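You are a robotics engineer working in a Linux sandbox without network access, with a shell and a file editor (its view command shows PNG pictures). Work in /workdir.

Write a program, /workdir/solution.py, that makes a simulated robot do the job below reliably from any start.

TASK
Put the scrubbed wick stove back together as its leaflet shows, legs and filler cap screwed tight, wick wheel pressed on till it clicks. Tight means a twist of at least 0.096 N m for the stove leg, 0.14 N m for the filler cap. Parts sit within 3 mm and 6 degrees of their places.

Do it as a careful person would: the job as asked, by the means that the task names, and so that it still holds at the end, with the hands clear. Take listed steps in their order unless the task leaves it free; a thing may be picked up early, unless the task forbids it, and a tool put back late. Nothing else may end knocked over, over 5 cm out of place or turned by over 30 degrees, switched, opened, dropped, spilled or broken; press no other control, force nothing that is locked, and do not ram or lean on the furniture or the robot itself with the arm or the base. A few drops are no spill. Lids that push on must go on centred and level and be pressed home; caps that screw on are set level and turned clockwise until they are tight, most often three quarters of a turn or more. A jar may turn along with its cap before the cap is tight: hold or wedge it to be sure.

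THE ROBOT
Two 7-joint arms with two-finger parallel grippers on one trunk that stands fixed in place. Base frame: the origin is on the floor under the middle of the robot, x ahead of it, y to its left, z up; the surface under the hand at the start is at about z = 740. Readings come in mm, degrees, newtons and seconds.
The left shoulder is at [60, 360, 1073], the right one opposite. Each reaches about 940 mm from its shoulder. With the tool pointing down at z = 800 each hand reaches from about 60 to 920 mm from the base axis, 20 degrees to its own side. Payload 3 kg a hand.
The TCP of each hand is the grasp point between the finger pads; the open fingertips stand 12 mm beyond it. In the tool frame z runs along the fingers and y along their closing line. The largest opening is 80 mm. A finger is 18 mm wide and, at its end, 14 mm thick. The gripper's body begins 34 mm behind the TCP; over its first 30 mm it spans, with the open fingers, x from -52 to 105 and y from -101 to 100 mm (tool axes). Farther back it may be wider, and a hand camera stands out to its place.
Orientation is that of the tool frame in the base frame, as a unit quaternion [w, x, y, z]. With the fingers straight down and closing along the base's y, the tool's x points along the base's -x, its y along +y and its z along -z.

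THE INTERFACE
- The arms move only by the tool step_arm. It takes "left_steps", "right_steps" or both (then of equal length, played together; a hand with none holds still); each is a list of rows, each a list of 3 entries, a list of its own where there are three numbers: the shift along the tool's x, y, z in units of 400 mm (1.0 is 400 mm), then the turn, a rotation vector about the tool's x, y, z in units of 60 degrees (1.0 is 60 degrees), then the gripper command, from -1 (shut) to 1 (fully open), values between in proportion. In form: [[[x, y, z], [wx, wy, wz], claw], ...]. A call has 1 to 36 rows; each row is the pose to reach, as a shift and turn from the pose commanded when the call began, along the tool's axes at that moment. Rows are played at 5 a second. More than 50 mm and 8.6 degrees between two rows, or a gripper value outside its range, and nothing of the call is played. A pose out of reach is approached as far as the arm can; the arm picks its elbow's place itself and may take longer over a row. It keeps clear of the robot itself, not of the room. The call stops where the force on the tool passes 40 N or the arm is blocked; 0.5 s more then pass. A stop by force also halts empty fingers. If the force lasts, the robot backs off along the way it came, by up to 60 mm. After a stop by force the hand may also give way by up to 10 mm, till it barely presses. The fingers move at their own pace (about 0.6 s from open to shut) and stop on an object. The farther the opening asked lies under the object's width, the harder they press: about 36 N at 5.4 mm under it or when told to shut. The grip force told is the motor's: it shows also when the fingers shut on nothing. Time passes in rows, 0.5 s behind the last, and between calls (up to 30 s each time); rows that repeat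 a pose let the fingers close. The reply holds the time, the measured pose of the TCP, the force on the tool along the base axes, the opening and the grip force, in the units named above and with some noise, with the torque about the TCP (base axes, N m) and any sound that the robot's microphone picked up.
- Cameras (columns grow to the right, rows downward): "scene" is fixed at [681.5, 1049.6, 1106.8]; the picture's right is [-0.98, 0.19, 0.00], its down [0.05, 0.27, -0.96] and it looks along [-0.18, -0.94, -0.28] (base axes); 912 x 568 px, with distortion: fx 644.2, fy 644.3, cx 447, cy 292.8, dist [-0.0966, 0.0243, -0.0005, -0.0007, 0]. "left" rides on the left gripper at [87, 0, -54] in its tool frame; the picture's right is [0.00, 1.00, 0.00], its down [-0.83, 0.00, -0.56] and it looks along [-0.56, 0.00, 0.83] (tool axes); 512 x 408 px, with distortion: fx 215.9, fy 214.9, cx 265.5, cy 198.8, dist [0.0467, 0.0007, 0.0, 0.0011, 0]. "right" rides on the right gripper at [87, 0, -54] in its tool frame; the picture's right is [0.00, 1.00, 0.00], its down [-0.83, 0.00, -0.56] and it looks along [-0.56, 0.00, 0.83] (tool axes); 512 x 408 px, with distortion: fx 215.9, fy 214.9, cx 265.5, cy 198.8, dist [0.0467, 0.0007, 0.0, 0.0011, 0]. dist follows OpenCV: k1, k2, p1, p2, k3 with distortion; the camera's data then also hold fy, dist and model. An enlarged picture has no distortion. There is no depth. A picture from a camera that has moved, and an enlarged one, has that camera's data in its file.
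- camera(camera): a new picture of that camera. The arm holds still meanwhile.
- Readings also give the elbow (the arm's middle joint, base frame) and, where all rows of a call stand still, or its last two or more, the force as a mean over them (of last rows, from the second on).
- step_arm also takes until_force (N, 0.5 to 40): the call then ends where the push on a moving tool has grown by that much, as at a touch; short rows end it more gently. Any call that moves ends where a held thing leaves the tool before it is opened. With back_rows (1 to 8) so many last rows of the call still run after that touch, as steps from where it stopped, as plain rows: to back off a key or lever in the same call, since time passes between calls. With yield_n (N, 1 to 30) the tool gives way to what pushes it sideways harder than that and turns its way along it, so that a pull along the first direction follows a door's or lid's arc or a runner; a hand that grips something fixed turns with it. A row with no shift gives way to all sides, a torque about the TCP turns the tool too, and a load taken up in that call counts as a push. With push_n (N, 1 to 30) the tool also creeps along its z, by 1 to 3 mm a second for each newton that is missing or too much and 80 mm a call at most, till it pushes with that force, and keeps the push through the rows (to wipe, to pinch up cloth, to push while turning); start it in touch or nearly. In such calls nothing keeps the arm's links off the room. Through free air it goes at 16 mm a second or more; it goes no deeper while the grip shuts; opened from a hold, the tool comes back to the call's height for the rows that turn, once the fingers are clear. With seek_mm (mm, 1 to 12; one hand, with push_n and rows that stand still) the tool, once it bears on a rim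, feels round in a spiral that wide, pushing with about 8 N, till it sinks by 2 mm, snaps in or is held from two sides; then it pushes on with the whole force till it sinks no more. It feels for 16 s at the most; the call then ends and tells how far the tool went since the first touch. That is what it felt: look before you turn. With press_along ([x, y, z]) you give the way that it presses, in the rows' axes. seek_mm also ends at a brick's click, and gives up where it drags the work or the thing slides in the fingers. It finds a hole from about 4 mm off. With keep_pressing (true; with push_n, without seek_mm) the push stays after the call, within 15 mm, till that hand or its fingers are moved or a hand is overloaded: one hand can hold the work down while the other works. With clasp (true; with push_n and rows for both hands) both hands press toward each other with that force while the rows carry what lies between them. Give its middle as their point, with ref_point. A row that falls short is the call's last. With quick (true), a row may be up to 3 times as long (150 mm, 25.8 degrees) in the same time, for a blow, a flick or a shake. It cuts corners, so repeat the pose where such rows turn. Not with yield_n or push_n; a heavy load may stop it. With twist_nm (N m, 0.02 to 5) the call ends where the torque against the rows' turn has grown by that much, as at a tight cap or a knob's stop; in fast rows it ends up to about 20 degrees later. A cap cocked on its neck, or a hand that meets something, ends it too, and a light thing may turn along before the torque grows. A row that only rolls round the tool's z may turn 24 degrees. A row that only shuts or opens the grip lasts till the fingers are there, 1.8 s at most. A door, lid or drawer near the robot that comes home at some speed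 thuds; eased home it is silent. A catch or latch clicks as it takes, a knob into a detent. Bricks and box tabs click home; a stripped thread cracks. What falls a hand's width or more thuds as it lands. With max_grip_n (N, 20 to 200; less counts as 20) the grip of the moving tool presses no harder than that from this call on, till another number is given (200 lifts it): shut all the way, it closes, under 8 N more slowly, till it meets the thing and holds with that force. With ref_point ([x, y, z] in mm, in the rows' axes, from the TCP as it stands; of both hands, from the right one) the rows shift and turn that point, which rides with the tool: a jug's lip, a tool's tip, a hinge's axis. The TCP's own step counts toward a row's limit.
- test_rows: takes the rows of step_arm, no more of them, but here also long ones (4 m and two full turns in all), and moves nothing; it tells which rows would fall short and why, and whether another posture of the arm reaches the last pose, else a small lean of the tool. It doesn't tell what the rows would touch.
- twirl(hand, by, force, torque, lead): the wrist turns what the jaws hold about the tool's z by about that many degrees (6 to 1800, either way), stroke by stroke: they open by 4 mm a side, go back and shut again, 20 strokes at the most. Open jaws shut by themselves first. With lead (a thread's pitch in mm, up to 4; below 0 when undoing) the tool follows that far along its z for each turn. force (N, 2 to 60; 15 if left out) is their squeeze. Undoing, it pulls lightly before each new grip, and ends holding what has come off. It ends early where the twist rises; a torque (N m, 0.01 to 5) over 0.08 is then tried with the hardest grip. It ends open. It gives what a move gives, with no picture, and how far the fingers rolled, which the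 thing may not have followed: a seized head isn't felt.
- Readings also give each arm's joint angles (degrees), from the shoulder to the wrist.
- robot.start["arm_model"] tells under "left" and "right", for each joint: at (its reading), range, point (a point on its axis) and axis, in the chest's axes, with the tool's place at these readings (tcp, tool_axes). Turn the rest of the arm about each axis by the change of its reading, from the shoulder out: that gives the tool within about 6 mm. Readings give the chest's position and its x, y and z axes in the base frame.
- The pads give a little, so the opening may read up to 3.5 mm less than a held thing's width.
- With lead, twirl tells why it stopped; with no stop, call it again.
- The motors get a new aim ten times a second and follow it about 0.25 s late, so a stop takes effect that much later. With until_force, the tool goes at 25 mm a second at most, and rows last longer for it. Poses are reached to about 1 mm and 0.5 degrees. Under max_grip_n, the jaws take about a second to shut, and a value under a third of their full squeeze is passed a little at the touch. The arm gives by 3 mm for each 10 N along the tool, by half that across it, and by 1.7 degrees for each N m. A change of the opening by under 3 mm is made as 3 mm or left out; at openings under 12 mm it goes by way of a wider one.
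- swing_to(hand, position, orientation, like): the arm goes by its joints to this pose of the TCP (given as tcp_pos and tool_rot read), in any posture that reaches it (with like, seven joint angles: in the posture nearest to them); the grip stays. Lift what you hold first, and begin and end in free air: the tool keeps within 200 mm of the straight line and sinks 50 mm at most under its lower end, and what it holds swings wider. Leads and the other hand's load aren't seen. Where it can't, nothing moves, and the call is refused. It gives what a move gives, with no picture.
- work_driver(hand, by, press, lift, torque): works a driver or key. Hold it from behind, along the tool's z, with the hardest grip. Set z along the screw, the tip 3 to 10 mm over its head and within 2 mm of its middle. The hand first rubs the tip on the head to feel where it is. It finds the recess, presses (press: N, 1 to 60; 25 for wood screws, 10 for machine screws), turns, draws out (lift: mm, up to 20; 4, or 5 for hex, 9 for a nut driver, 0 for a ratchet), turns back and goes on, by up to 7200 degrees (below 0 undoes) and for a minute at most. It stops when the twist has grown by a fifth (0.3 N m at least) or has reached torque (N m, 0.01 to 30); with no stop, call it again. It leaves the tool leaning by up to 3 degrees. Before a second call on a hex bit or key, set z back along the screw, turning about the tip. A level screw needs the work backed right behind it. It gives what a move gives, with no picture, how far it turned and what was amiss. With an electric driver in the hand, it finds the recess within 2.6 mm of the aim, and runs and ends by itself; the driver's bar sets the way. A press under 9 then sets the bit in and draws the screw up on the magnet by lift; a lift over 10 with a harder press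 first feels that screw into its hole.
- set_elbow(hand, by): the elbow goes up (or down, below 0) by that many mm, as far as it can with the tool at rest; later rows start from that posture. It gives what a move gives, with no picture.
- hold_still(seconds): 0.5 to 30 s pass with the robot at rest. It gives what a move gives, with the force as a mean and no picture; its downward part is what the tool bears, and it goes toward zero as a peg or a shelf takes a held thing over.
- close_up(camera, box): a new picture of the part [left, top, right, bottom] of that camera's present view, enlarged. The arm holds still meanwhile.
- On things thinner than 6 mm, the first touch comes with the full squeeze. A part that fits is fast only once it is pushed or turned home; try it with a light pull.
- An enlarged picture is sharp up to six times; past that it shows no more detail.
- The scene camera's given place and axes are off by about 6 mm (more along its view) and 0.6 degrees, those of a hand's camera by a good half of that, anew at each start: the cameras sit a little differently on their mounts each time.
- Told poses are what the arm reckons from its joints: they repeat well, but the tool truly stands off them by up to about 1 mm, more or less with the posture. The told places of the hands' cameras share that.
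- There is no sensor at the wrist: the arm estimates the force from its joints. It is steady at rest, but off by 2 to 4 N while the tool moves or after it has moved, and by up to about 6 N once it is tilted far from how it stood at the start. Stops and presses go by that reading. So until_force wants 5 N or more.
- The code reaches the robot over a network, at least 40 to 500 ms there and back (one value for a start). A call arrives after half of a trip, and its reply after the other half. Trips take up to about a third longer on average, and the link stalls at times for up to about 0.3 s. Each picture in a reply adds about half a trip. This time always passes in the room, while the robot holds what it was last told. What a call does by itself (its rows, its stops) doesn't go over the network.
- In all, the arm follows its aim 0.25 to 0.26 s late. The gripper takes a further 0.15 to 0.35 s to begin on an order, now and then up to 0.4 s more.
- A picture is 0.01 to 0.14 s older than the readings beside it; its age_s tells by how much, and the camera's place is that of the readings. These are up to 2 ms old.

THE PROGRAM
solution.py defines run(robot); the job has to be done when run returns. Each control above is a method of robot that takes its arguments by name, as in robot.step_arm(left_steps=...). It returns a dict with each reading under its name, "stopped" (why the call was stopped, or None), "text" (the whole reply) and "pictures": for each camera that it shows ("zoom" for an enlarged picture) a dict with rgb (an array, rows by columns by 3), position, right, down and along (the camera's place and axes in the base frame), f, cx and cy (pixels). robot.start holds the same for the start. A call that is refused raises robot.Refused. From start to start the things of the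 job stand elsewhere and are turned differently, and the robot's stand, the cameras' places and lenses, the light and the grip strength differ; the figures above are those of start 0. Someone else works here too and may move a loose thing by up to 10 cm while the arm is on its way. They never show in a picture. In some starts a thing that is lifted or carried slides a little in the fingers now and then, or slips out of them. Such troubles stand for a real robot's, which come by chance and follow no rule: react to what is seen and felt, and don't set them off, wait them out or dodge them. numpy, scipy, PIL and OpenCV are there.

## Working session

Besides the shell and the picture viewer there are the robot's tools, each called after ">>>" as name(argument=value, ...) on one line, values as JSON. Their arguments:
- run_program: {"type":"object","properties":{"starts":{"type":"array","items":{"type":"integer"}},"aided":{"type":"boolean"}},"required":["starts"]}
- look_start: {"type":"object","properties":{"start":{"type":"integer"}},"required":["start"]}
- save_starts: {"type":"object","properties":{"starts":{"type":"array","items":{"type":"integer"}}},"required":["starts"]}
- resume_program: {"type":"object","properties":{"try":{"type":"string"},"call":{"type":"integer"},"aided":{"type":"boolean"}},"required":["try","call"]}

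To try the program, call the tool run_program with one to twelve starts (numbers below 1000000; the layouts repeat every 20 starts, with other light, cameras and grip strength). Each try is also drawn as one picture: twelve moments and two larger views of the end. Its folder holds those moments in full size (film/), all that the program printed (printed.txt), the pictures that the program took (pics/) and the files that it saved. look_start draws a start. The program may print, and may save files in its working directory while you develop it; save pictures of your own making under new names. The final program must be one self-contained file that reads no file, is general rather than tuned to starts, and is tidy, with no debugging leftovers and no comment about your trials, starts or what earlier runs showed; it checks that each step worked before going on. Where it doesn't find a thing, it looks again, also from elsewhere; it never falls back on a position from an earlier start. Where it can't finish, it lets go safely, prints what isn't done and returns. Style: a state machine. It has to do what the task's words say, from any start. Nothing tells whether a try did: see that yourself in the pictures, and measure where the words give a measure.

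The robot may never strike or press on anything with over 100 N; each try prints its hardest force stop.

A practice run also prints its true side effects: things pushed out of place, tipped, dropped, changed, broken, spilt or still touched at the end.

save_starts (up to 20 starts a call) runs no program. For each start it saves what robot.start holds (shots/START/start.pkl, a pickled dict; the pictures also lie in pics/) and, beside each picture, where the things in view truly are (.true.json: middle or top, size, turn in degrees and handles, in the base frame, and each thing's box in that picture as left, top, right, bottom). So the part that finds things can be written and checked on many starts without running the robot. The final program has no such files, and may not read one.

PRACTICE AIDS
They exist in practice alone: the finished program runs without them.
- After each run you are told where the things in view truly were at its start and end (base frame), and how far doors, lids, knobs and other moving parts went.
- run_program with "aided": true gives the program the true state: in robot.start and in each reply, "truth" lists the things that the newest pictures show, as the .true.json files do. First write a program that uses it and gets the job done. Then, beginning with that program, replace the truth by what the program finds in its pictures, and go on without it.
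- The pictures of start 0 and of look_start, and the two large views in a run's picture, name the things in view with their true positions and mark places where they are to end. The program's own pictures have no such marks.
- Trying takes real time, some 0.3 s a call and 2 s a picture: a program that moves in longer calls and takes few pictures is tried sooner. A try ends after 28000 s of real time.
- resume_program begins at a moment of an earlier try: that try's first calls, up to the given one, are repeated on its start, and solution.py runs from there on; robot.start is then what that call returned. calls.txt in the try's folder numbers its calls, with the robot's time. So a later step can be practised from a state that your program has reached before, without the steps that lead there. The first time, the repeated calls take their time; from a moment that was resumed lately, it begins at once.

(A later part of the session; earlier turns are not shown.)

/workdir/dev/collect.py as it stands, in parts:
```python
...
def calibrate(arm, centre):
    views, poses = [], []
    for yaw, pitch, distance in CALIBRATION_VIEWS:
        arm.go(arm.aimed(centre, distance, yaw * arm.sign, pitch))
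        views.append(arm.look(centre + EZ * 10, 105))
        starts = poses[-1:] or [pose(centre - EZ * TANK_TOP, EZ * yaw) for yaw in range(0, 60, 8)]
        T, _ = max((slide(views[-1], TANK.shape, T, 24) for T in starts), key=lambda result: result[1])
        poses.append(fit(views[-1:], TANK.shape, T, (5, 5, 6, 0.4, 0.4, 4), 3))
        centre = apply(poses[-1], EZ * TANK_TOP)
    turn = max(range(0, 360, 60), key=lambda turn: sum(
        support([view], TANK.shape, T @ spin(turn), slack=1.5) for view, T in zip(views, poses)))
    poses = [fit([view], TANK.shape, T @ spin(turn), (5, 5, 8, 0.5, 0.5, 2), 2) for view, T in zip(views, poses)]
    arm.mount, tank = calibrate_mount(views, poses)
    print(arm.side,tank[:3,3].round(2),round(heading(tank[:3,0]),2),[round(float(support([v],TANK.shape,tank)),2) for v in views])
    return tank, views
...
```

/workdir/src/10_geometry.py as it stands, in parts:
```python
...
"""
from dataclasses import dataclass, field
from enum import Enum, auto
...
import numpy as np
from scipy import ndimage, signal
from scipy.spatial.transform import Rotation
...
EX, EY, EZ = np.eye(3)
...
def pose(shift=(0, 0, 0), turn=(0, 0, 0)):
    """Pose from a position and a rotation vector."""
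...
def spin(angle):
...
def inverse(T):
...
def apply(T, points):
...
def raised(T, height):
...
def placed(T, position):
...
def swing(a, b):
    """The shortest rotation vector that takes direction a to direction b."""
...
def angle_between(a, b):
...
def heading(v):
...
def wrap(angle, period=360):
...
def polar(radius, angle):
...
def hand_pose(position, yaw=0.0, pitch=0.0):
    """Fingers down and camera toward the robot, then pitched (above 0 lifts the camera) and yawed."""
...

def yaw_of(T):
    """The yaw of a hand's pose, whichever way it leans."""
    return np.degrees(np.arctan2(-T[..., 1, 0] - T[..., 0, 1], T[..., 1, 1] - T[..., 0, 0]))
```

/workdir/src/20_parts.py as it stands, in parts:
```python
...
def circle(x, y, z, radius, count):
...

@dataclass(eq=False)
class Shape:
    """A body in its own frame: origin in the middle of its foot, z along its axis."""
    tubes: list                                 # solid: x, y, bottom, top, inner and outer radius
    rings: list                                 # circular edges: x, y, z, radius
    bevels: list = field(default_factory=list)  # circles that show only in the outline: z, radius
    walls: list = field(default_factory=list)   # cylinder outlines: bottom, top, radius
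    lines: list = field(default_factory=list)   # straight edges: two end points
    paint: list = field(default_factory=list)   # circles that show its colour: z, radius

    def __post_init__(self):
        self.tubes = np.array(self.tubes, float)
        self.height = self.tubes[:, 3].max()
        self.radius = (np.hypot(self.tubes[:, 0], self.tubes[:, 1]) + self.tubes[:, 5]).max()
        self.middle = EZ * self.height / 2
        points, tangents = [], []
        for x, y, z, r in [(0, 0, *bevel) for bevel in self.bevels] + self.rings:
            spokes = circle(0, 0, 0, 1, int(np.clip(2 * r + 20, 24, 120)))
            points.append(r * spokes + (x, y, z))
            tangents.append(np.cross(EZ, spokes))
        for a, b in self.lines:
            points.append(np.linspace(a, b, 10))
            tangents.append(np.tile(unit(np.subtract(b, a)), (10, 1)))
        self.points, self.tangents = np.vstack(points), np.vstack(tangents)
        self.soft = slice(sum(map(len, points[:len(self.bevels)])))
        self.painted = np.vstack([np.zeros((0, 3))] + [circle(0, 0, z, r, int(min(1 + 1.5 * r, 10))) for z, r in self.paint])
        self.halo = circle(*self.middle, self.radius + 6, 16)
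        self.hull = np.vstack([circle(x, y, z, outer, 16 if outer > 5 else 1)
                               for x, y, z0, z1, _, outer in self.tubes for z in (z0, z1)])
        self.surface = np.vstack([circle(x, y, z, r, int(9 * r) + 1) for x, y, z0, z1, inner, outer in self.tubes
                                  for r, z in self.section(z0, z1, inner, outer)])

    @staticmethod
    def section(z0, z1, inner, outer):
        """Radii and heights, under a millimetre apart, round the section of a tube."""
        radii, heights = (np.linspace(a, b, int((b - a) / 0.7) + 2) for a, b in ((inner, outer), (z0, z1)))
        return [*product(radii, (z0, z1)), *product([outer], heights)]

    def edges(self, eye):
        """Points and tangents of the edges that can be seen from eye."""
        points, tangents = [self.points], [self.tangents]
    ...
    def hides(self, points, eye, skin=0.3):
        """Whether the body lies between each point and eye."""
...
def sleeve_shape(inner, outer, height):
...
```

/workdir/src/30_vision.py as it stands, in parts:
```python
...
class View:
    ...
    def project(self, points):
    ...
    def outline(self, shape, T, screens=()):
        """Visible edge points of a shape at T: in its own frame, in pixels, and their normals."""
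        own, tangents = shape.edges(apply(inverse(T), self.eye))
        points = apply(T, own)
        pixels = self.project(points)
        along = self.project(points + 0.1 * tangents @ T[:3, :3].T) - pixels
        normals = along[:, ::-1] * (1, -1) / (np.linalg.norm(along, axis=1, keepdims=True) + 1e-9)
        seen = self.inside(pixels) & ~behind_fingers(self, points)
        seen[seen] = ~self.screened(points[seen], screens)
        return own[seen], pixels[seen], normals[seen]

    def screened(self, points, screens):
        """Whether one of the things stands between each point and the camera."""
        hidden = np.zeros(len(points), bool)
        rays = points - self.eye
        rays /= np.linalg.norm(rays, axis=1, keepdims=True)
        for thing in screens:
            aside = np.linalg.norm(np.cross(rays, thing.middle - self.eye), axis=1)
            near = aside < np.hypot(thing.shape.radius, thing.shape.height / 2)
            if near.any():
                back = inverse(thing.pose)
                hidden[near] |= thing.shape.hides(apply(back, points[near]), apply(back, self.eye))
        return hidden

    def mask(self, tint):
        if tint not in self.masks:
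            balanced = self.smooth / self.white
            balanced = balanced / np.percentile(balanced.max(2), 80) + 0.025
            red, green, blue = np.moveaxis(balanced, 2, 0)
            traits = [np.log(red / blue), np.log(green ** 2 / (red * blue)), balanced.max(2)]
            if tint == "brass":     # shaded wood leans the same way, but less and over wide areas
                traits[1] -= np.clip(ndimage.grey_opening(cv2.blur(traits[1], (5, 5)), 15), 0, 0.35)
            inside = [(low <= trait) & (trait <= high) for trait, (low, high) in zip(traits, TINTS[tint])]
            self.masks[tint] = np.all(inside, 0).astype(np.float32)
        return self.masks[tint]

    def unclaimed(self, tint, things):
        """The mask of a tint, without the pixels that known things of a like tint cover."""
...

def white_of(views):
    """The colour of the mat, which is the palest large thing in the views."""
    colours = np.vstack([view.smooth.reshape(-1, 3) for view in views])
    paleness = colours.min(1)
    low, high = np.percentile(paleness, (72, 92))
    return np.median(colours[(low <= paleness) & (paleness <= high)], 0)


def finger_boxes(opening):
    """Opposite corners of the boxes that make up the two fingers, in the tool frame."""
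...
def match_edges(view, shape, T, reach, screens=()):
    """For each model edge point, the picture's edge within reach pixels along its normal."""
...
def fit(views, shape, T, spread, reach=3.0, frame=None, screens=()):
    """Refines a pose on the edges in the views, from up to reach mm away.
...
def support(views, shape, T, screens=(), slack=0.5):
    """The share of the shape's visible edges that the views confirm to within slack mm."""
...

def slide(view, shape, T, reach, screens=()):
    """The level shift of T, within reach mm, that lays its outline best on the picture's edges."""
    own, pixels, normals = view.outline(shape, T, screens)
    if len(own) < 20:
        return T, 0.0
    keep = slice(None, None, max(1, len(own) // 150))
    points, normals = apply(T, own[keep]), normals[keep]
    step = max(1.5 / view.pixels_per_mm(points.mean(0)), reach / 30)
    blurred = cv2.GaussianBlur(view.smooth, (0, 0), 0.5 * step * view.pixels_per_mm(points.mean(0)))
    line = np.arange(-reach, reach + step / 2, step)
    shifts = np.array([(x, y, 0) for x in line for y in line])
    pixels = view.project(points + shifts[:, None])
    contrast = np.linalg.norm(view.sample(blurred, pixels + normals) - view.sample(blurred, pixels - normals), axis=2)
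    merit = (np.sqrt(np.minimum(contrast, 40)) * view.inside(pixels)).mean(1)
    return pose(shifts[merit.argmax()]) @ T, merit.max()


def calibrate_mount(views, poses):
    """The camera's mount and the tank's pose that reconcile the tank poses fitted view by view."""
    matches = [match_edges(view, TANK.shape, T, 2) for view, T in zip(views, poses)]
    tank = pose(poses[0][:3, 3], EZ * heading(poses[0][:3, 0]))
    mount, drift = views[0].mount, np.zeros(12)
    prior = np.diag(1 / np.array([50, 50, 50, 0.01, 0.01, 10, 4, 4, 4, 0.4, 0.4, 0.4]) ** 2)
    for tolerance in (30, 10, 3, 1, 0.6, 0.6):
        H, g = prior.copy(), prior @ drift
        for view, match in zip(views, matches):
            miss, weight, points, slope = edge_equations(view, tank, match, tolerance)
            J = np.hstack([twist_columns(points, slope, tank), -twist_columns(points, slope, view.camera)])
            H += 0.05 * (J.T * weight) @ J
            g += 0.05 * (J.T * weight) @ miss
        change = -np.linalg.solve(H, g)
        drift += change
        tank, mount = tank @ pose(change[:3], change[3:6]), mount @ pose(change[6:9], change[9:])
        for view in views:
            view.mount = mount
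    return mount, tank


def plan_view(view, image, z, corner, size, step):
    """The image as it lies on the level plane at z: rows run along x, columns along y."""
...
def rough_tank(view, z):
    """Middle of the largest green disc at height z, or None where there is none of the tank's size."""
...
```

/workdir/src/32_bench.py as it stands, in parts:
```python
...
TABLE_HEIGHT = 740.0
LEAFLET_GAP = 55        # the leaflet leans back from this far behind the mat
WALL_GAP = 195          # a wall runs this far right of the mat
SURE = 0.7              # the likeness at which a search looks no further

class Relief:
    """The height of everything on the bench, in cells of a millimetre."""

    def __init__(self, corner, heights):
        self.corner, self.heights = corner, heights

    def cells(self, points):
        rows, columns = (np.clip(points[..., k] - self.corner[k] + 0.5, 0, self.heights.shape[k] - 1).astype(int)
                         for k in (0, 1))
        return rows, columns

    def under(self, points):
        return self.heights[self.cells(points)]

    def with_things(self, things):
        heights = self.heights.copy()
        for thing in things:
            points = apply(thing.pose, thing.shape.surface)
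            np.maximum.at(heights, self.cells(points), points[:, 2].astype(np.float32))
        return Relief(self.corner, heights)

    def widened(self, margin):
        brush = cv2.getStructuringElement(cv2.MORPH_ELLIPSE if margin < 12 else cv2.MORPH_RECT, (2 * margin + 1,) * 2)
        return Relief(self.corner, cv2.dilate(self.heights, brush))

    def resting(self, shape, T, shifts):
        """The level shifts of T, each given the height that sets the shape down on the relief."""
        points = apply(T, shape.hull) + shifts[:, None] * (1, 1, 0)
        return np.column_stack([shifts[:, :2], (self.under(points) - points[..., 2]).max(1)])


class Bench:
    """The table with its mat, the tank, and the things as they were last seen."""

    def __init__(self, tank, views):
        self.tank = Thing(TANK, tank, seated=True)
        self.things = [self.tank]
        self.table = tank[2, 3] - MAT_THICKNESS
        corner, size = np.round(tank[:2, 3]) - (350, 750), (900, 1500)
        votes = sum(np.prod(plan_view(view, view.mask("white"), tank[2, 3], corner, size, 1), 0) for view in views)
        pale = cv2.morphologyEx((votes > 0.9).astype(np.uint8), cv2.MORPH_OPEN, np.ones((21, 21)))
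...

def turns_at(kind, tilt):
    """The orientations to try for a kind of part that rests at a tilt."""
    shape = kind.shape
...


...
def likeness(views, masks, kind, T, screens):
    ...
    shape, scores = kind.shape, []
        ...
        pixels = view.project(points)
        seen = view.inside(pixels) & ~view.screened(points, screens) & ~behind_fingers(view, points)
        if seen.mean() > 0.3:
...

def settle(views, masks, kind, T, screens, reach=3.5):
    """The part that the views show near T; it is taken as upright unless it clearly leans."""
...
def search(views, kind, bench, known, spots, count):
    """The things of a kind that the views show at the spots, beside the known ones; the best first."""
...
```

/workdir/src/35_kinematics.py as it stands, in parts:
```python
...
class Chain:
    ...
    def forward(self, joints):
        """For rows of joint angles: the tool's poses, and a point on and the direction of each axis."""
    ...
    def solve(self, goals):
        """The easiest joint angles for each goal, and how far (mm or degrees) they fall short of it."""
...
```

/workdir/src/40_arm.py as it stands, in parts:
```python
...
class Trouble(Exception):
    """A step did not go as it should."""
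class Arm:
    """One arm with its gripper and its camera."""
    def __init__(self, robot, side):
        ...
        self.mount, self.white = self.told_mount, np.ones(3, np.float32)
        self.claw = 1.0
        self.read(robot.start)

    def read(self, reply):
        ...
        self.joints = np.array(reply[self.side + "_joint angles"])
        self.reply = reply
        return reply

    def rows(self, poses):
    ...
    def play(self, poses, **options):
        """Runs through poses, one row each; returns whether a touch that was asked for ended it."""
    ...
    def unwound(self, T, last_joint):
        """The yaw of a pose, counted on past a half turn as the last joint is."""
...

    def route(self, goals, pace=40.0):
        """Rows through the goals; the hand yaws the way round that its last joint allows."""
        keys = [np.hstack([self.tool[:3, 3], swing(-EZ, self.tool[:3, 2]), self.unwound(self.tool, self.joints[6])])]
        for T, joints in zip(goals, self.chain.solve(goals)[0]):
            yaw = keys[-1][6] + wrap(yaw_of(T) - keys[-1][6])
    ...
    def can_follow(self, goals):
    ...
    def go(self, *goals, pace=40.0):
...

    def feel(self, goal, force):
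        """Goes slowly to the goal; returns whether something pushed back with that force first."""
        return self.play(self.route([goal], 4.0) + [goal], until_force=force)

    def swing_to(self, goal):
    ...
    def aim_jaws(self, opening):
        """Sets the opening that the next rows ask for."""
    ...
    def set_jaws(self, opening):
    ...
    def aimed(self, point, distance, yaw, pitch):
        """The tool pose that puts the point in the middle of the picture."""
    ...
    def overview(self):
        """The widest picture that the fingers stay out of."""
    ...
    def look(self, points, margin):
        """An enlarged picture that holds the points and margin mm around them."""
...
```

```bash
cd /workdir; python - <<'E'
p='src/20_parts.py'; s=open(p).read()
old=s[s.index("@dataclass(eq=False)\nclass Kind:"):]
new='''@dataclass
class Grip:
    """How the pads take a part: across its axis or, with an offset, across its wall."""
    width: float
    band: tuple                 # the heights between which the pads may press
    tips: tuple                 # heights to try for the fingertips
    offset: float = 0


@dataclass(eq=False)
class Kind:
    """What is known of a sort of part."""
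    name: str
    tint: str
    shape: Shape
    grip: Grip = None
    tilts: tuple = (0,)         # how it may rest, in degrees from upright, the usual ways first
    period: float = 0           # the yaw after which it looks the same; 0 if it is round
    wick: float = 0             # the height at which it is white; 0 if it has no wick


MAT_THICKNESS = 10.0
TANK_TOP = 52.0
WICK_TUBES = [polar(37, 30 + 60 * k) for k in range(6)]
STUDS = [polar(90, 120 * k) for k in range(3)]
NECK = polar(83, 180)
SPINDLE = polar(84, -60)

TANK = Kind("tank", "green", Shape(
    tubes=[(0, 0, 0, TANK_TOP - 3, 0, 104.5), (0, 0, 0, TANK_TOP, 0, 100), (*NECK, TANK_TOP, 66, 8.5, 11),
           (*SPINDLE, TANK_TOP, 56, 0, 7), (*SPINDLE, TANK_TOP, 67, 0, 3)]
    + [(*c, TANK_TOP, 72, 6.5, 9.15) for c in WICK_TUBES] + [(*c, TANK_TOP, 63, 0, 2.8) for c in STUDS],
    rings=[(*NECK, 66.1, 10.95)] + [(*c, 72, 9.15) for c in WICK_TUBES]))
SOCKET = Kind("socket on the mat", "grey", Shape(
    tubes=[(0, 0, 0, 10, 7, 10)], rings=[(0, 0, 10, 7), (0, 0, 10, 10)], paint=[(6, 3)]))

STRAINER = Kind("fuel strainer", "blue", Shape(
    tubes=[(0, 0, 0, 11.6, 0, 7.4), (0, 0, 11.6, 22.3, 6.7, 10.73)],
    rings=[(0, 0, 22.3, 6.7), (0, 0, 21.5, 10.7), (0, 0, 11.6, 10.7), (0, 0, 0.3, 7)],
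    walls=[(12, 21, 10.73), (1, 11, 7.4)], paint=[(4, 0), (8, 0), (17, 8)]),
    Grip(21.5, (11.6, 22.3), (12.5,)), tilts=(0, 73, 20, 95, 180))
WHEEL = Kind("wick wheel", "black", Shape(
    tubes=[(0, 0, 0, 4.2, 0, 6.9), (0, 0, 4.2, 5, 0, 12), (0, 0, 5, 18, 0, 12.8), (0, 0, 18, 19.7, 0, 11)],
    rings=[], bevels=[(0, 6.9), (4.2, 12), (5, 12.8), (18, 12.8), (19.7, 11)],
    walls=[(5.5, 17.5, 12.8), (0.5, 3.7, 6.9)], paint=[(2, 0), (7, 10), (16, 10)]),
    Grip(25.6, (5, 18), (1, 5)), tilts=(0, 90, 30, 60, 155, 180))
CAP = Kind("filler cap", "red", Shape(
    tubes=[(0, 0, 0, 23, 0, 15.55), (0, 0, 23, 24, 0, 14.7)],
    rings=[(0, 0, 24, 14.7), (0, 0, 0, 15.3)], walls=[(2, 22, 15.7)], paint=[(4, 12), (20, 12)]),
    Grip(31.4, (0, 23), (7,)), tilts=(0, 25, 90, 180))
HOLDER = Kind("wick holder", "brass", Shape(
    tubes=[(0, 0, 0, 2.5, 0, 4.6), (0, 0, 2.5, 33.4, 0, 6), (0, 0, 33.4, 39, 0, 4.5), (0, 0, 39, 40, 0, 3.4)],
    rings=[(0, 0, 39, 4.5), (0, 0, 34, 4.5)], bevels=[(0, 4.6), (2.5, 6), (33.4, 6)],
    walls=[(3, 33, 6), (35, 38.5, 4.5)], paint=[(z, 3.3) for z in (8, 15, 22)]),
    Grip(12, (2.5, 33.4), (17, 20, 25)), tilts=(90, 0, 75, 105), wick=37.5)
TROUGH = Kind("wick trough", "steel", Shape(
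    tubes=[(0, 0, 0, 4.3, 19, 64.2), (0, 0, 0, 12.5, 51.6, 53.4), (0, 0, 0, 14, 19, 24.3),
           (0, 0, 0, 24.4, 18.9, 21.9)],
    rings=[(0, 0, 4.3, 64.2), (0, 0, 12.5, 51.6), (0, 0, 12.5, 53.4), (0, 0, 24.4, 18.9), (0, 0, 24.4, 21.9)]
    + [(*c, 4.4, 6.9) for c in WICK_TUBES], paint=[(4.3, 47), (4.3, 60)]),
    Grip(48.6, (4.3, 20), (7,)), tilts=(0, 8), period=60)
LEG = Kind("leg", "steel", Shape(
    tubes=[(0, 0, 0, 135.2, 0, 8.94), (0, 0, 135.2, 146, 0, 3.86)],
    rings=[(0, 0, 135.2, 8.3), (0, 0, 135.2, 3.86), (0, 0, 146, 2.7)], bevels=[(0, 8.94)],
    walls=[(3, 95, 8.94), (100, 134, 8.94), (136, 143, 3.86)],
    paint=[(135, 6)] + [(z, 0) for z in range(5, 120, 6)]),
    Grip(17.9, (0, 135), (114,)), tilts=(0, 90))
NARROW_SLEEVE = Kind("narrow sleeve", "grey", sleeve_shape(26, 28.5, 70),
                     Grip(57, (0, 70), (54, 59)), tilts=(0, 18, 90))
WIDE_SLEEVE = Kind("wide sleeve", "grey", sleeve_shape(46.5, 49, 72),
                   Grip(3.4, (0, 72), (57, 61), offset=47.3), tilts=(0, 10))
JACKET = Kind("jacket", "green", sleeve_shape(56.4, 58.9, 96.3),
              Grip(3.2, (0, 96), (79, 84), offset=57.3), tilts=(0, 8))
SPREADER = Kind("flame spreader", "brass", Shape(
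    tubes=[(0, 0, 0, 7.6, 0, 24), (0, 0, 7.6, 10, 0, 31), (0, 0, 10, 25, 0, 7)],
    rings=[(0, 0, 7.6, 31), (0, 0, 10, 31), (0, 0, 25, 6.3)], walls=[(11, 24, 7)], paint=[(10, 14), (10, 27)]),
    Grip(14, (10, 25), (12.5,)), tilts=(0, 20))
PLATE = Kind("top plate", "black", Shape(
    tubes=[(0, 0, 0, 2.7, 61.25, 106.8), (0, 0, 0, 14.6, 104.3, 106.8), (0, 0, 0, 7, 61.25, 64)],
    rings=[(0, 0, z, 106.8) for z in (0, 14.6)] + [(0, 0, z, 61.25) for z in (0, 7)]
    + [(*c, 2.7, 4.9) for c in STUDS], paint=[(3, 67), (3, 100)]),
    Grip(46.2, (0, 9), (1,), offset=83.7), tilts=(0, 5), period=120)
STAND = Kind("pot stand", "black", Shape(
    tubes=[(0, 0, 0, 14.6, 68, 74.5)]
    + [(*polar(r, 60 * k), 14.6, 32, 0, 4) for k in range(6) for r in range(41, 92, 7)],
    rings=[(0, 0, z, r) for z in (0, 14.6) for r in (68, 74.5)],
    lines=[apply(spin(60 * k), [(40, y, 32), (90, y, 32)]) for k in range(6) for y in (-3, 3)], paint=[(8, 71)]),
    Grip(7.1, (0, 14.6), (5.5,), offset=70.95), tilts=(0, 7), period=60)

# What lies about at first, in the order of the search: large things, which may hide others, come first.
STOCK = {PLATE: 1, JACKET: 1, STAND: 1, TROUGH: 1, WIDE_SLEEVE: 1, NARROW_SLEEVE: 1, SPREADER: 1,
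         CAP: 1, STRAINER: 1, LEG: 3, WHEEL: 1, HOLDER: 6, SOCKET: 6}


@dataclass
class Step:
    """One step of the leaflet; places are in the tank's frame."""
    kind: Kind
    height: float               # of the part's foot when it is home
    spots: list = field(default_factory=lambda: [(0, 0)])
    yaw: float = 0
    proud: float = 0.5          # how far above its home the part is fastened or let go
    torque: float = 0           # N m to screw it on with
    pitch: float = 0            # of its thread
    clicks: bool = False


LEAFLET = [
    Step(STRAINER, 55, [NECK]),
    Step(WHEEL, 56, [SPINDLE], proud=2, clicks=True),
    Step(CAP, 57, [NECK], proud=4, torque=0.2, pitch=2),
    Step(HOLDER, 52, WICK_TUBES, proud=5),
    Step(TROUGH, 72),
    Step(LEG, 52, STUDS, proud=4, torque=0.14, pitch=1),
    Step(NARROW_SLEEVE, 76.3),
    Step(WIDE_SLEEVE, 76.3),
    Step(JACKET, 76.3),
    Step(SPREADER, 138.7),
    Step(PLATE, 187.2),
    Step(STAND, 189.9, yaw=30, proud=1),
]


@dataclass(eq=False)
class Thing:
    kind: Kind
    pose: np.ndarray
    likeness: float = 0.0       # how well the pictures confirmed it
    seated: bool = False
    tries: int = 0

    @property
    def shape(self):
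        return self.kind.shape

    @property
    def middle(self):
        return apply(self.pose, self.shape.middle)

    @property
    def tilt(self):
        return angle_between(self.pose[:3, 2], EZ)
'''
s=s.replace(old,new); open(p,'w').write(s)

p='src/30_vision.py'; s=open(p).read()
old=s[s.index("    def screened("):s.index("    def mask(")]
s=s.replace(old,'')
s=s.replace("~self.screened(points[seen], screens)","~screened(points[seen], self.eye, screens)")
s=s.replace('''def white_of(views):''','''def screened(points, eye, screens):
    """Whether one of the things stands between each point and eye."""
    hidden = np.zeros(len(points), bool)
    rays = points - eye
    rays /= np.linalg.norm(rays, axis=1, keepdims=True)
    for thing in screens:
        aside = np.linalg.norm(np.cross(rays, thing.middle - eye), axis=1)
        near = aside < np.hypot(thing.shape.radius, thing.shape.height / 2)
        if near.any():
            back = inverse(thing.pose)
            hidden[near] |= thing.shape.hides(apply(back, points[near]), apply(back, eye))
    return hidden


def white_of(views):''')
open(p,'w').write(s)

p='src/32_bench.py'; s=open(p).read()
s=s.replace("~view.screened(points, screens)","~screened(points, view.eye, screens)")
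old=s[s.index("class Relief:"):s.index("def turns_at")]
new='''class Relief:
    """The height of everything on the bench, in cells of a millimetre."""

    def __init__(self, corner, heights):
        self.corner, self.heights = corner, heights

    def cells(self, points):
        return tuple(np.clip(points[..., k] - self.corner[k] + 0.5, 0, self.heights.shape[k] - 1).astype(int)
                     for k in (0, 1))

    def under(self, points):
        return self.heights[self.cells(points)]

    def with_things(self, things):
        heights = self.heights.copy()
        for thing in things:
            points = apply(thing.pose, thing.shape.surface)
            np.maximum.at(heights, self.cells(points), points[:, 2].astype(np.float32))
        return Relief(self.corner, heights)

    def widened(self, *margins):
        """A relief with a layer for each margin, in which everything is wider by that much."""
        brushes = [cv2.getStructuringElement(cv2.MORPH_ELLIPSE if margin < 12 else cv2.MORPH_RECT, (2 * margin + 1,) * 2)
                   for margin in margins]
        return Relief(self.corner, np.dstack([cv2.dilate(self.heights, brush) for brush in brushes]))

    def gaps(self, points, poses):
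        """For each pose and layer, how high above the relief the lowest of the points stays."""
        return np.array([(placed_points[:, 2:] - self.under(placed_points).reshape(len(points), -1)).min(0)
                         for T in poses for placed_points in [apply(T, points)]])

    def resting(self, shape, T, shifts):
        """The level shifts of T, each given the height that sets the shape down on the relief."""
        points = apply(T, shape.hull) + shifts[:, None] * (1, 1, 0)
        return np.column_stack([shifts[:, :2], (self.under(points) - points[..., 2]).max(1)])


class Stove:
    """The tank and what is seated on it, as one shape in the tank's frame."""

    middle = EZ * TANK_TOP

    def __init__(self, tank, things):
        self.parts = [Thing(thing.kind, inverse(tank.pose) @ thing.pose) for thing in things if thing.seated]

    def edges(self, eye):
        points, tangents = [], []
        for part in self.parts:
            own, along = part.shape.edges(apply(inverse(part.pose), eye))
            points.append(apply(part.pose, own))
            tangents.append(along @ part.pose[:3, :3].T)
        points, tangents = np.vstack(points), np.vstack(tangents)
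        seen = ~screened(points, eye, self.parts)
        return points[seen], tangents[seen]


class Bench:
    """The table with its mat, the tank, and the things as they were last seen."""

    def __init__(self, tank, views):
        self.tank = Thing(TANK, tank, seated=True)
        self.things = [self.tank]
        self.level = tank[2, 3]
        corner, size = np.round(tank[:2, 3]) - (350, 750), (900, 1500)
        votes = sum(np.prod(plan_view(view, view.mask("white"), self.level, corner, size, 1), 0) for view in views)
        pale = cv2.morphologyEx((votes > 0.9).astype(np.uint8), cv2.MORPH_OPEN, np.ones((21, 21)))
        pale |= Relief(corner, np.zeros(size, np.float32)).with_things(self.things).heights > 0
        labels = ndimage.label(pale)[0]
        counts = [(labels == labels[350, 750]).sum(axis) for axis in (1, 0)]
        (front, back), (right, left) = (np.flatnonzero(count > 0.3 * count.max())[[0, -1]] for count in counts)
        self.mat = corner + [(front, right), (back, left)]
        heights = np.full(size, self.level - MAT_THICKNESS, np.float32)
        heights[front:back + 1, right:left + 1] = self.level
        self.ground = Relief(corner, cv2.erode(heights, np.ones((9, 9))))
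        behind = np.arange(size[0])[:, None] - back - LEAFLET_GAP
        beside = right - WALL_GAP - np.arange(size[1])
        self.room = Relief(corner, heights + np.float32(np.clip(1.7 * behind, 0, 280) + 900 * (beside > 0)))

    def others(self, thing):
        return [other for other in self.things if other is not thing]

    def spots(self, step):
        """A grid over the mat and the table around it."""
        return grid_over(*(self.mat + [(-70, -190), (60, 190)]), step)

    def track_stove(self, views, screens, reach=2.5):
        """Moves the stove to where the views show it; returns whether they do."""
        stove, T = Stove(self.tank, self.things), self.tank.pose
        if reach > 10:
            view = min(views, key=lambda view: np.linalg.norm(view.project(self.tank.middle) - view.centre))
            T = max((slide(view, stove, T @ spin(yaw), reach) for yaw in range(-28, 29, 7)), key=lambda hit: hit[1])[0]
            T = fit(views, stove, T, (6, 6, 0, 0, 0, 4), 6, screens=screens)
        T = fit(views, stove, T, (1.5, 1.5, 0, 0, 0, 0.5), 2.5, screens=screens)
        if support(views, stove, T, screens, 1.0) < 0.5:
            return False
        motion = T @ inverse(self.tank.pose)
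        for thing in self.things:
            if thing.seated:
                thing.pose = motion @ thing.pose
        return True


def grid_over(low, high, step):
    x, y = np.meshgrid(np.arange(low[0], high[0], step), np.arange(low[1], high[1], step))
    return np.column_stack([x.ravel(), y.ravel(), np.zeros(x.size)])


'''
s=s.replace(old,new)
open(p,'w').write(s)

p='src/40_arm.py'; s=open(p).read()
s=s.replace('''        self.claw = 1.0
''','''        self.claw = 1.0
        self.sounds = ""
''')
s=s.replace('''        self.reply = reply
        return reply
''','''        self.force = np.array(reply[self.side + "_contact_force"])
        self.sounds += " ".join(re.findall("heard:.*", reply["text"]))
        return reply
''')
s=s.replace('''    def feel(self, goal, force):
        """Goes slowly to the goal; returns whether something pushed back with that force first."""
        return self.play(self.route([goal], 4.0) + [goal], until_force=force)
''','''    def feel(self, goal, force, pace=5.0):
        """Goes slowly to the goal; returns whether something pushed back with that force first."""
        return self.play(self.route([goal], pace) + [goal], until_force=force)

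    def creep(self, goal):
        """Goes slowly to a goal with nothing in the way."""
        if self.feel(goal, 12):
            raise Trouble(f"the {self.side} hand met something")

    def seek(self, reach, force):
        """Presses straight down and feels round for a way in."""
        self.read(self.robot.step_arm(**self.rows([self.tool] * 3), push_n=force, seek_mm=reach,
                                      press_along=(-self.tool[2, :3]).tolist()))
''')
open(p,'w').write(s)
p='src/10_geometry.py'; s=open(p).read()
s=s.replace("from dataclasses import","import re\nfrom dataclasses import").replace("from scipy import ndimage, signal","from scipy import ndimage").replace("\n\n\n\ndef yaw_of","\n\n\ndef yaw_of")
open(p,'w').write(s)
E
cat > src/50_plan.py <<'E'


# ------------------------------------------------------------------------------------- planning


def box_points(boxes, step):
    """Points on the faces of boxes that are given by opposite corners."""
    points = []
    for low, high in boxes:
        axes = [np.linspace(a, b, int((b - a) / step) + 2) for a, b in zip(low, high)]
        grid = np.stack(np.meshgrid(*axes), -1).reshape(-1, 3)
        points.append(grid[((grid == low) | (grid == high)).any(1)])
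    return np.vstack(points)


def finger_points(opening):
    return box_points(finger_boxes(opening), 3.5)


HAND_BODY = box_points([
    ((-23, -101, -45), (23, 101, -34)), ((-31, -102, -150), (31, 102, -45)),        # the gripper's housing
    ((-52, -16, -78), (-28, 16, -43)), ((-44, -44, -200), (44, 44, -107)),          # its plug; the wrist
    ((67, -13, -82), (106, 13, -49)), ((31, -8, -100), (70, 8, -70))], 9)           # the camera and its stalk
MARGINS = np.array([1, 3, 6, 10, 20])
BARRED = 1000.0         # the cost of what can't be done
STEEPEST = 62           # the most that a hand may lean
GRASP_ROOM = 10         # by how much the jaws are wider than the part when they come down


@dataclass
class Plan:
    """How a part gets from where it is to where it is set down."""
    cost: float
    arm: Arm
    grasp: np.ndarray           # the tool's pose at the pick
    held: np.ndarray            # the part's pose in the tool frame
    target: np.ndarray          # the part's pose where it is let go

    @property
    def release(self):
        return self.target @ inverse(self.held)


def lean_of(poses):
    return np.degrees(np.arccos(np.clip(-poses[..., 2, 2], -1, 1)))


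class Site:
    """Rates poses of a hand that deals with one thing among all the others."""

    def __init__(self, bench, thing=None):
        self.bench, self.thing = bench, thing
        self.relief = bench.room.with_things(bench.others(thing))
        self.layers, self.wide = self.relief.widened(*MARGINS), self.relief.widened(60)

    def crowding(self, poses, opening):
        """The cost of coming straight down to each pose, which grows as things get near."""
        fingers = self.layers.gaps(finger_points(opening), poses) < 0.8
        body = self.layers.gaps(HAND_BODY, poses) < 1 + MARGINS / 2
        return fingers @ (BARRED, 4, 1.5, 0.5, 0) + body @ (0, BARRED, 3, 1, 0.5)

    def strain(self, arm, poses):
        """The cost of each pose to an arm: of joints near their ends, and of its forearm near things."""
        joints, short = arm.chain.solve(poses)
        spare = abs(joints[..., None] - arm.chain.range).min(2)
        points = arm.chain.forward(joints)[1]
        forearm = np.vstack([np.linspace(points[:, a], points[:, b], 7) for a, b in ((3, 4), (4, 6))])
        low = (forearm[..., 2] - self.wide.under(forearm)[..., 0]).min(0) < 70
        return (BARRED * ((short > 1) | low) + 5 * np.exp(-spare / 14).sum(1) + abs(joints[:, [2, 4]]).sum(1) / 70
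                + (lean_of(poses) / 35) ** 2)

    def cost(self, arm, poses, opening):
        poses = np.asarray(poses)
        cost = BARRED * (lean_of(poses) > STEEPEST)
        for rate in (lambda some: self.crowding(some, opening), lambda some: self.strain(arm, some)):
            if (cost < BARRED).any():
                cost[cost < BARRED] += rate(poses[cost < BARRED])
        return cost

    def grasps(self, pitches):
        """Costs, tool poses and poses in the hand for all ways to take hold of the thing."""
        kind, T = self.thing.kind, self.thing.pose
        grip, own = kind.grip, self.bench.ground.with_things([self.thing]).widened(0, 3)
        if not kind.period:
            T = pose(T[:3, 3], EZ * heading(T[:3, 2])) @ pose(turn=EY * self.thing.tilt)
        fingers = finger_points(grip.width + GRASP_ROOM)
        line = np.outer(np.arange(*grip.band, 0.5), EZ)
        found = []
        for angle, pitch, tip, offset in product(range(0, 360, 10), pitches, grip.tips, {grip.offset, -grip.offset}):
            along, across = polar(1, pitch)
            part = T @ spin(angle)
            grasp = part @ hand_pose((0, offset, tip + max(12 * along, -7 * along) + 9 * abs(across)), 0, pitch)
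            if lean_of(grasp) > STEEPEST or abs(grasp[2, 1]) > 0.2:
                continue
            gap = min(self.layers.gaps(fingers, [grasp])[0, 0], own.gaps(fingers, [grasp])[0, 0])
            grasp = raised(grasp, max(1.5 - gap, 0))
            x, _, z = apply(inverse(grasp) @ part, line).T
            contact = 0.5 * ((abs(x) < 9) & (abs(z - 2.5) < 9.5)).sum()
            if contact >= 5.5 and own.gaps(HAND_BODY, [grasp])[0, 1] > 2:
                cost = 25 / contact + 20 * abs(grasp[2, 1]) + self.crowding([grasp], grip.width + GRASP_ROOM)[0]
                found.append((cost, grasp, inverse(grasp) @ (T if kind.period else part)))
        return [entry for entry in found if entry[0] < BARRED]

    def plans(self, arms, targets, pitches):
        """The ways to bring the thing to one of the targets, the cheapest first."""
        grasps, plans, known = self.grasps(pitches), [], {}
        if not grasps or not targets:
            return []
        poses = np.array([grasp for _, grasp, _ in grasps])
        picks = [(cost + strain + 0.7 * rank, arm, grasp, held) for rank, arm in enumerate(arms)
                 for (cost, grasp, held), strain in zip(grasps, self.strain(arm, poses))]
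        for cost, arm, grasp, held in sorted(picks, key=lambda pick: pick[0]):
            if cost > min([BARRED] + [plan.cost + 2 for plan in plans]):
                break
            key = arm, tuple(np.round(held * (20, 20, 20, 1)).flat)
            if key not in known:
                known[key] = self.cost(arm, targets @ inverse(held), self.thing.kind.grip.width)
            costs = cost + known[key] + abs(wrap(yaw_of(targets @ inverse(held)) - yaw_of(grasp))) / 200
            plans += [Plan(costs[k], arm, grasp, held, targets[k]) for k in np.argsort(costs)[:2] if costs[k] < BARRED]
        return sorted(plans, key=lambda plan: plan.cost)

    def rests(self, tilts):
        """Poses on free parts of the mat in which the thing can be set down."""
        shape = self.thing.shape
        reach = shape.radius + (shape.height / 2 if any(tilts) else 0)
        free = ndimage.distance_transform_edt(abs(self.relief.heights - self.bench.level) < 1)
        spots = grid_over(*self.bench.mat, 10)
        room = np.minimum(Relief(self.relief.corner, free).under(spots) - reach, 60)
        merit = room - np.linalg.norm(spots[:, :2] - self.thing.middle[:2], axis=1) / 15 - BARRED * (room < 5)
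        poses = []
        while merit.max() > -BARRED / 2 and len(poses) < 3 * 18 * len(tilts):
            spot = spots[merit.argmax()]
            merit -= BARRED * (np.linalg.norm(spots - spot, axis=1) < 120)
            for yaw, tilt in product(range(0, 360, 20), tilts):
                T = pose(spot, EZ * yaw) @ pose(turn=EY * tilt) @ pose(-shape.middle)
                poses.append(raised(T, self.bench.level + 0.5 - apply(T, shape.hull)[:, 2].min()))
        return poses

    def rise(self, points, poses, margin=20):
        """By how much the poses must be raised for the points to clear everything within margin."""
        return -self.layers.gaps(points, poses)[:, list(MARGINS).index(margin)].min()

    def viewpoints(self, arm, floor):
        """Tool poses above floor for two looks at the thing from different sides."""
        shape, T = self.thing.shape, self.thing.pose
        nearest = max(170, 2.6 * shape.radius, 1.6 * shape.height)
        poses = []
        for yaw, pitch in product(range(-180, 180, 20), (-5, 12)):
            for distance in np.arange(nearest, 700, 20):
                view = arm.aimed(self.thing.middle, distance, yaw, pitch)
                if view[2, 3] > floor and self.rise(HAND_BODY[::5], [view]) < -60:
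                    poses.append(view)
                    break
        poses = np.array(poses)
        eyes = (poses @ arm.mount)[:, :3, 3]
        points = apply(T, shape.points[::3])
        hidden = np.array([screened(points, eye, self.bench.others(self.thing)).mean() for eye in eyes])
        cost = self.cost(arm, poses, 80) + 8 * hidden + np.linalg.norm(eyes - self.thing.middle, axis=1) / 100
        first = np.argmin(cost + abs(wrap(yaw_of(poses) - yaw_of(arm.tool))) / 100)
        apart = np.array([angle_between(eye - self.thing.middle, eyes[first] - self.thing.middle) for eye in eyes])
        return poses[first], poses[np.argmin(cost + abs(apart - 42) / 6)]
E
sed -i 's/        if not grasps or not targets:/        if not grasps or not len(targets):/' src/50_plan.py
cat > src/60_job.py <<'E'


# -------------------------------------------------------------------------------- state machine


class State(Enum):
    CALIBRATE = auto()
    SURVEY = auto()
    CHOOSE = auto()
    LOCATE = auto()
    PLAN = auto()
    PICK = auto()
    CARRY = auto()
    SEAT = auto()
    FASTEN = auto()
    RELEASE = auto()
    VERIFY = auto()
    RECOVER = auto()
    FINISH = auto()
    DONE = auto()


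FIRST_LOOKS = [(540, 30), (460, -120), (460, 200), (640, 0)]                    # in the base frame
CALIBRATION_VIEWS = [(0, 30, 310), (-70, 5, 280), (0, -15, 290), (50, 15, 270)]  # yaw, pitch, distance
SURVEY_STATIONS = [(-80, 70), (-60, 240), (-80, 410), (-50, 530), (60, 380), (60, 190), (60, 10)]  # from the tank
SURVEY_SHIFTS = [(0, 0), (-35, -70), (45, -40), (-20, 30)]
PITCHES = range(-150, 151, 15)
PARKING_HEIGHT = 1280
FLOOR = 185             # above the mat, where the hand clears even a part that it doesn't know of
SEEN = 0.5              # the share of its edges that must show for a part to be where it is thought
MOST_TROUBLES = 8       # for one part


class Assembly:
    """The state machine: each state is a method that returns the next one."""

    def __init__(self, robot):
        self.robot = robot
        self.arms = [Arm(robot, "left"), Arm(robot, "right")]
        self.arm = self.arms[0]
        self.todo = [replace(step, spots=list(step.spots)) for step in LEAFLET]
        self.tank = self.bench = self.site = self.thing = self.move = None
        self.holding = self.homeward = False
        self.surveys = self.troubles = self.attempts = 0

    def run(self):
        state = State.CALIBRATE
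        while state is not State.DONE:
            try:
                state = getattr(self, state.name.lower())()
            except (Trouble, self.robot.Refused) as trouble:
                print(f"{state.name.lower()}: {trouble}")
                self.troubles += 1
                if state is State.FINISH:
                    return
                state = State.RECOVER if self.troubles < MOST_TROUBLES + 3 else State.FINISH

    @property
    def step(self):
        return self.todo[0]

    # ----- moving about

    def park(self, arm):
        middle = 0 if self.tank is None else self.tank[1, 3]
        goal = hand_pose((450, middle + arm.sign * 420, PARKING_HEIGHT))
        if np.linalg.norm(goal - arm.tool) > 10:
            self.travel(arm, goal)

    def use(self, arm):
        """Makes an arm the working one; the other gets out of its way."""
        self.park(self.arms[arm is self.arms[0]])
        self.arm = arm

    def way(self, arm, start, goal, load=np.zeros((0, 3))):
        """The two poses, over start and over goal, between which the hand and its load cross the bench."""
        level = TABLE_HEIGHT + 400
        if self.site:
            points = np.vstack([HAND_BODY[::4], finger_points(80)[::8], load[::len(load) // 300 + 1]])
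            rows = [placed(T, (*T[:2, 3], 0)) for T in [start] + arm.route([goal], start=start)]
            lowest = min(apply(T, points)[:, 2].min() for T in rows)
            level = max(self.site.rise(points, rows) + 25, self.bench.level + FLOOR - 15 - lowest)
        return [raised(T, max(level - T[2, 3], 0)) for T in (start, goal)]

    def travel(self, arm, goal, load=np.zeros((0, 3))):
        """Up, across, and slowly down."""
        up, over = self.way(arm, arm.tool, goal, load)
        arm.go(up, over, pace=30.0 if len(load) else 40.0)
        if over[2, 3] > goal[2, 3] + 0.5:
            arm.creep(goal)

    def inspect(self, margin):
        """Two close views of the thing from different sides."""
        views, hull = [], apply(self.thing.pose, self.thing.shape.hull)
        for goal in self.site.viewpoints(self.arm, self.bench.level + FLOOR):
            self.travel(self.arm, goal)
            views.append(self.arm.look(hull, margin))
        return views

    def places(self):
        """The free places of the present step."""
        return [self.bench.tank.pose @ pose((*spot, self.step.height), EZ * self.step.yaw) for spot in self.step.spots]

    def nearest_place(self, T):
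        return min(enumerate(self.places()), key=lambda entry: np.linalg.norm((entry[1] - T)[:2, 3]))

    # ----- states

    def calibrate(self):
        """Finds the tank, and by it how each camera sits on its hand."""
        for arm in self.arms:
            self.use(arm)
            if arm.calibrated:
                continue
            centre = self.first_look() if self.tank is None else apply(self.tank, EZ * TANK_TOP)
            views, poses = [], []
            for yaw, pitch, distance in CALIBRATION_VIEWS:
                goals = [arm.aimed(centre, distance, share * yaw * arm.sign, pitch) for share in (1, 0.7, 0.4, 0)]
                arm.go(next((goal for goal in goals if arm.can_follow([goal])), goals[-1]))
                views.append(arm.look(centre + EZ * 10, 105))
                starts = poses[-1:] or [pose(centre - EZ * TANK_TOP, EZ * turn) for turn in range(0, 60, 8)]
                T, _ = max((slide(views[-1], TANK.shape, T, 24) for T in starts), key=lambda hit: hit[1])
                poses.append(fit(views[-1:], TANK.shape, T, (5, 5, 6, 0.4, 0.4, 4), 3))
                centre = apply(poses[-1], EZ * TANK_TOP)
            mount, tank = calibrate_mount(views, poses)
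            if support(views, TANK.shape, tank) < 0.8:
                self.tank = None
                raise Trouble("the views of the tank don't agree")
            arm.mount, arm.calibrated, self.tank = mount, True, tank
        return State.SURVEY

    def first_look(self):
        for x, y in FIRST_LOOKS:
            self.travel(self.arm, hand_pose((x, y, 1200), 0, 12))
            centre = rough_tank(self.arm.overview(), TABLE_HEIGHT + MAT_THICKNESS + TANK_TOP)
            if centre is not None:
                return centre
        raise Trouble("the tank is not to be seen")

    def survey(self):
        """Finds every loose thing; where some are missing or in doubt, it adds views from elsewhere."""
        views = []
        for _ in range(2):
            views += self.overviews(SURVEY_SHIFTS[self.surveys % len(SURVEY_SHIFTS)])
            self.surveys += 1
            bench = self.bench = self.bench or Bench(self.tank, views)
            bench.things = [thing for thing in bench.things if thing.seated]
            if self.surveys > 1 and not bench.track_stove(views, []):
                bench.track_stove(views, [], reach=110)
            certain = True
            for kind, count in STOCK.items():
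                count -= sum(thing.kind is kind for thing in bench.things)
                spots = bench.spots(np.clip(kind.shape.radius / 6, 2.5, 4.5))
                found = search(views, kind, bench, bench.things, spots, count)[:count] if count else []
                bench.things += [thing for thing in found if thing.likeness > 0.35]
                certain &= kind is SOCKET or sum(thing.likeness > 0.56 for thing in found) == count
            self.site = Site(bench)
            if certain:
                break
        return State.CHOOSE

    def overviews(self, shift):
        views = []
        for arm in sorted(self.arms, key=lambda arm: arm is not self.arm):
            self.use(arm)
            arm.aim_jaws(80)
            own = []
            for x, y in np.add(SURVEY_STATIONS, shift):
                level = hand_pose((0, 0, 0), 0, 8)
                eye = self.tank[:3, 3] + (x, np.maximum(arm.sign * y, -480), 400)
                self.travel(arm, placed(level, eye - (level @ arm.mount)[:3, 3]))
                own.append(arm.overview())
            arm.white = white_of(own)
            for view in own:
                view.white = arm.white
            views += own
        return views

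    def choose(self):
        """Takes the next part; those that lie go first, as a leaning hand needs room on the stove."""
        if not self.todo:
            return State.FINISH
        loose = [thing for thing in self.bench.things if thing.kind is self.step.kind and not thing.seated]
        if not loose:
            raise Trouble(f"no {self.step.kind.name} is to be seen")
        self.thing = min(loose, key=lambda thing: (thing.tries, thing.likeness < 0.56, thing.tilt < 45, thing.middle[1]))
        self.thing.tries += 1
        self.use(self.arms[int(self.thing.middle[1] < self.bench.tank.pose[1, 3] - 30)])
        return State.LOCATE

    def locate(self):
        """Measures where the part is now."""
        thing, others = self.thing, self.bench.others(self.thing)
        self.site = Site(self.bench, thing)
        self.arm.aim_jaws(80)
        self.views = self.inspect(25)
        masks = [view.unclaimed(thing.kind.tint, others) for view in self.views]
        found = [settle(self.views, masks, thing.kind, thing.pose, others)]
        if found[0].likeness < SURE or thing.tilt > 5:
            spots = grid_over(thing.middle - 24, thing.middle + 24, 2)
            found += search(self.views, thing.kind, self.bench, others, spots, 1)
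        best = max(found, key=lambda seen: seen.likeness)
        if best.likeness < 0.4:
            raise Trouble(f"the {thing.kind.name} is not where it was")
        thing.pose, thing.likeness = best.pose, best.likeness
        return State.PLAN

    def plan(self):
        """Chooses arm, grasp and target: the part's place or, failing that, a rest for a better grasp."""
        step, thing, site = self.step, self.thing, self.site
        arms = sorted(self.arms, key=lambda arm: arm is not self.arm)
        homes = [raised(T @ spin(yaw), step.proud) for T in self.places() for yaw in range(0, 360, step.kind.period or 10)]
        plans = site.plans(arms, np.array(homes), [0] if step.torque else [p for p in PITCHES if abs(p) <= STEEPEST])
        waiting = any(other.kind is thing.kind and not other.seated and other.tries < thing.tries
                      for other in self.bench.things)
        self.move = self.first_in_reach(plans)
        if waiting and thing.tries < 3 and (not self.move or self.move.cost > 16):
            return State.CHOOSE
        self.homeward = self.move is not None
        for tilts in ([0], [90, -90]):
            if not self.move and (thing.kind.grip.offset == 0 or tilts == [0]):
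                self.move = self.first_in_reach(site.plans(arms, np.array(site.rests(tilts)), PITCHES))
        if not self.move:
            raise Trouble(f"no way to take the {thing.kind.name}")
        self.use(self.move.arm)
        return State.PICK

    def first_in_reach(self, plans):
        tested = []
        for plan in plans:
            if len(tested) < 14 and not any(plan.arm is old.arm and np.allclose(plan.grasp[:3, :3], old.grasp[:3, :3], atol=0.2)
                                            and np.allclose(plan.release[:3, :3], old.release[:3, :3], atol=0.2) for old in tested):
                tested.append(plan)
                there = self.way(plan.arm, plan.arm.tool, plan.grasp)
                onward = self.way(plan.arm, plan.grasp, plan.release, apply(plan.held, self.thing.shape.hull))
                if plan.arm.can_follow([*there, plan.grasp, *onward, plan.release]):
                    return plan
        return None

    def pick(self):
        """Has a last look from just above the part, takes it and lifts it."""
        arm, thing, move = self.arm, self.thing, self.move
        shape, grip, others = thing.shape, thing.kind.grip, self.bench.others(thing)
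        hull = apply(thing.pose, shape.hull)
        arm.aim_jaws(grip.width + GRASP_ROOM)
        self.travel(arm, raised(move.grasp, hull[:, 2].max() + 28 - move.grasp[2, 3]))
        view = arm.look(hull, 8)
        seen = fit([view], shape, thing.pose, (1.5, 1.5, 0, 0, 0, 0), 2.5, placed(np.eye(4), thing.middle), others)
        if support([view], shape, seen, others, 0.8) < SEEN - 0.1:
            raise Trouble(f"the {thing.kind.name} has moved")
        grasp = seen @ inverse(thing.pose) @ move.grasp
        thing.pose = seen
        arm.creep(placed(grasp, (*grasp[:2, 3], arm.tool[2, 3] - 8)))
        arm.creep(grasp)
        arm.creep(grasp)
        arm.set_jaws(0)
        if not -4 < arm.opening - grip.width < 3:
            raise Trouble(f"the jaws shut to {arm.opening:.1f} mm on the {thing.kind.name}")
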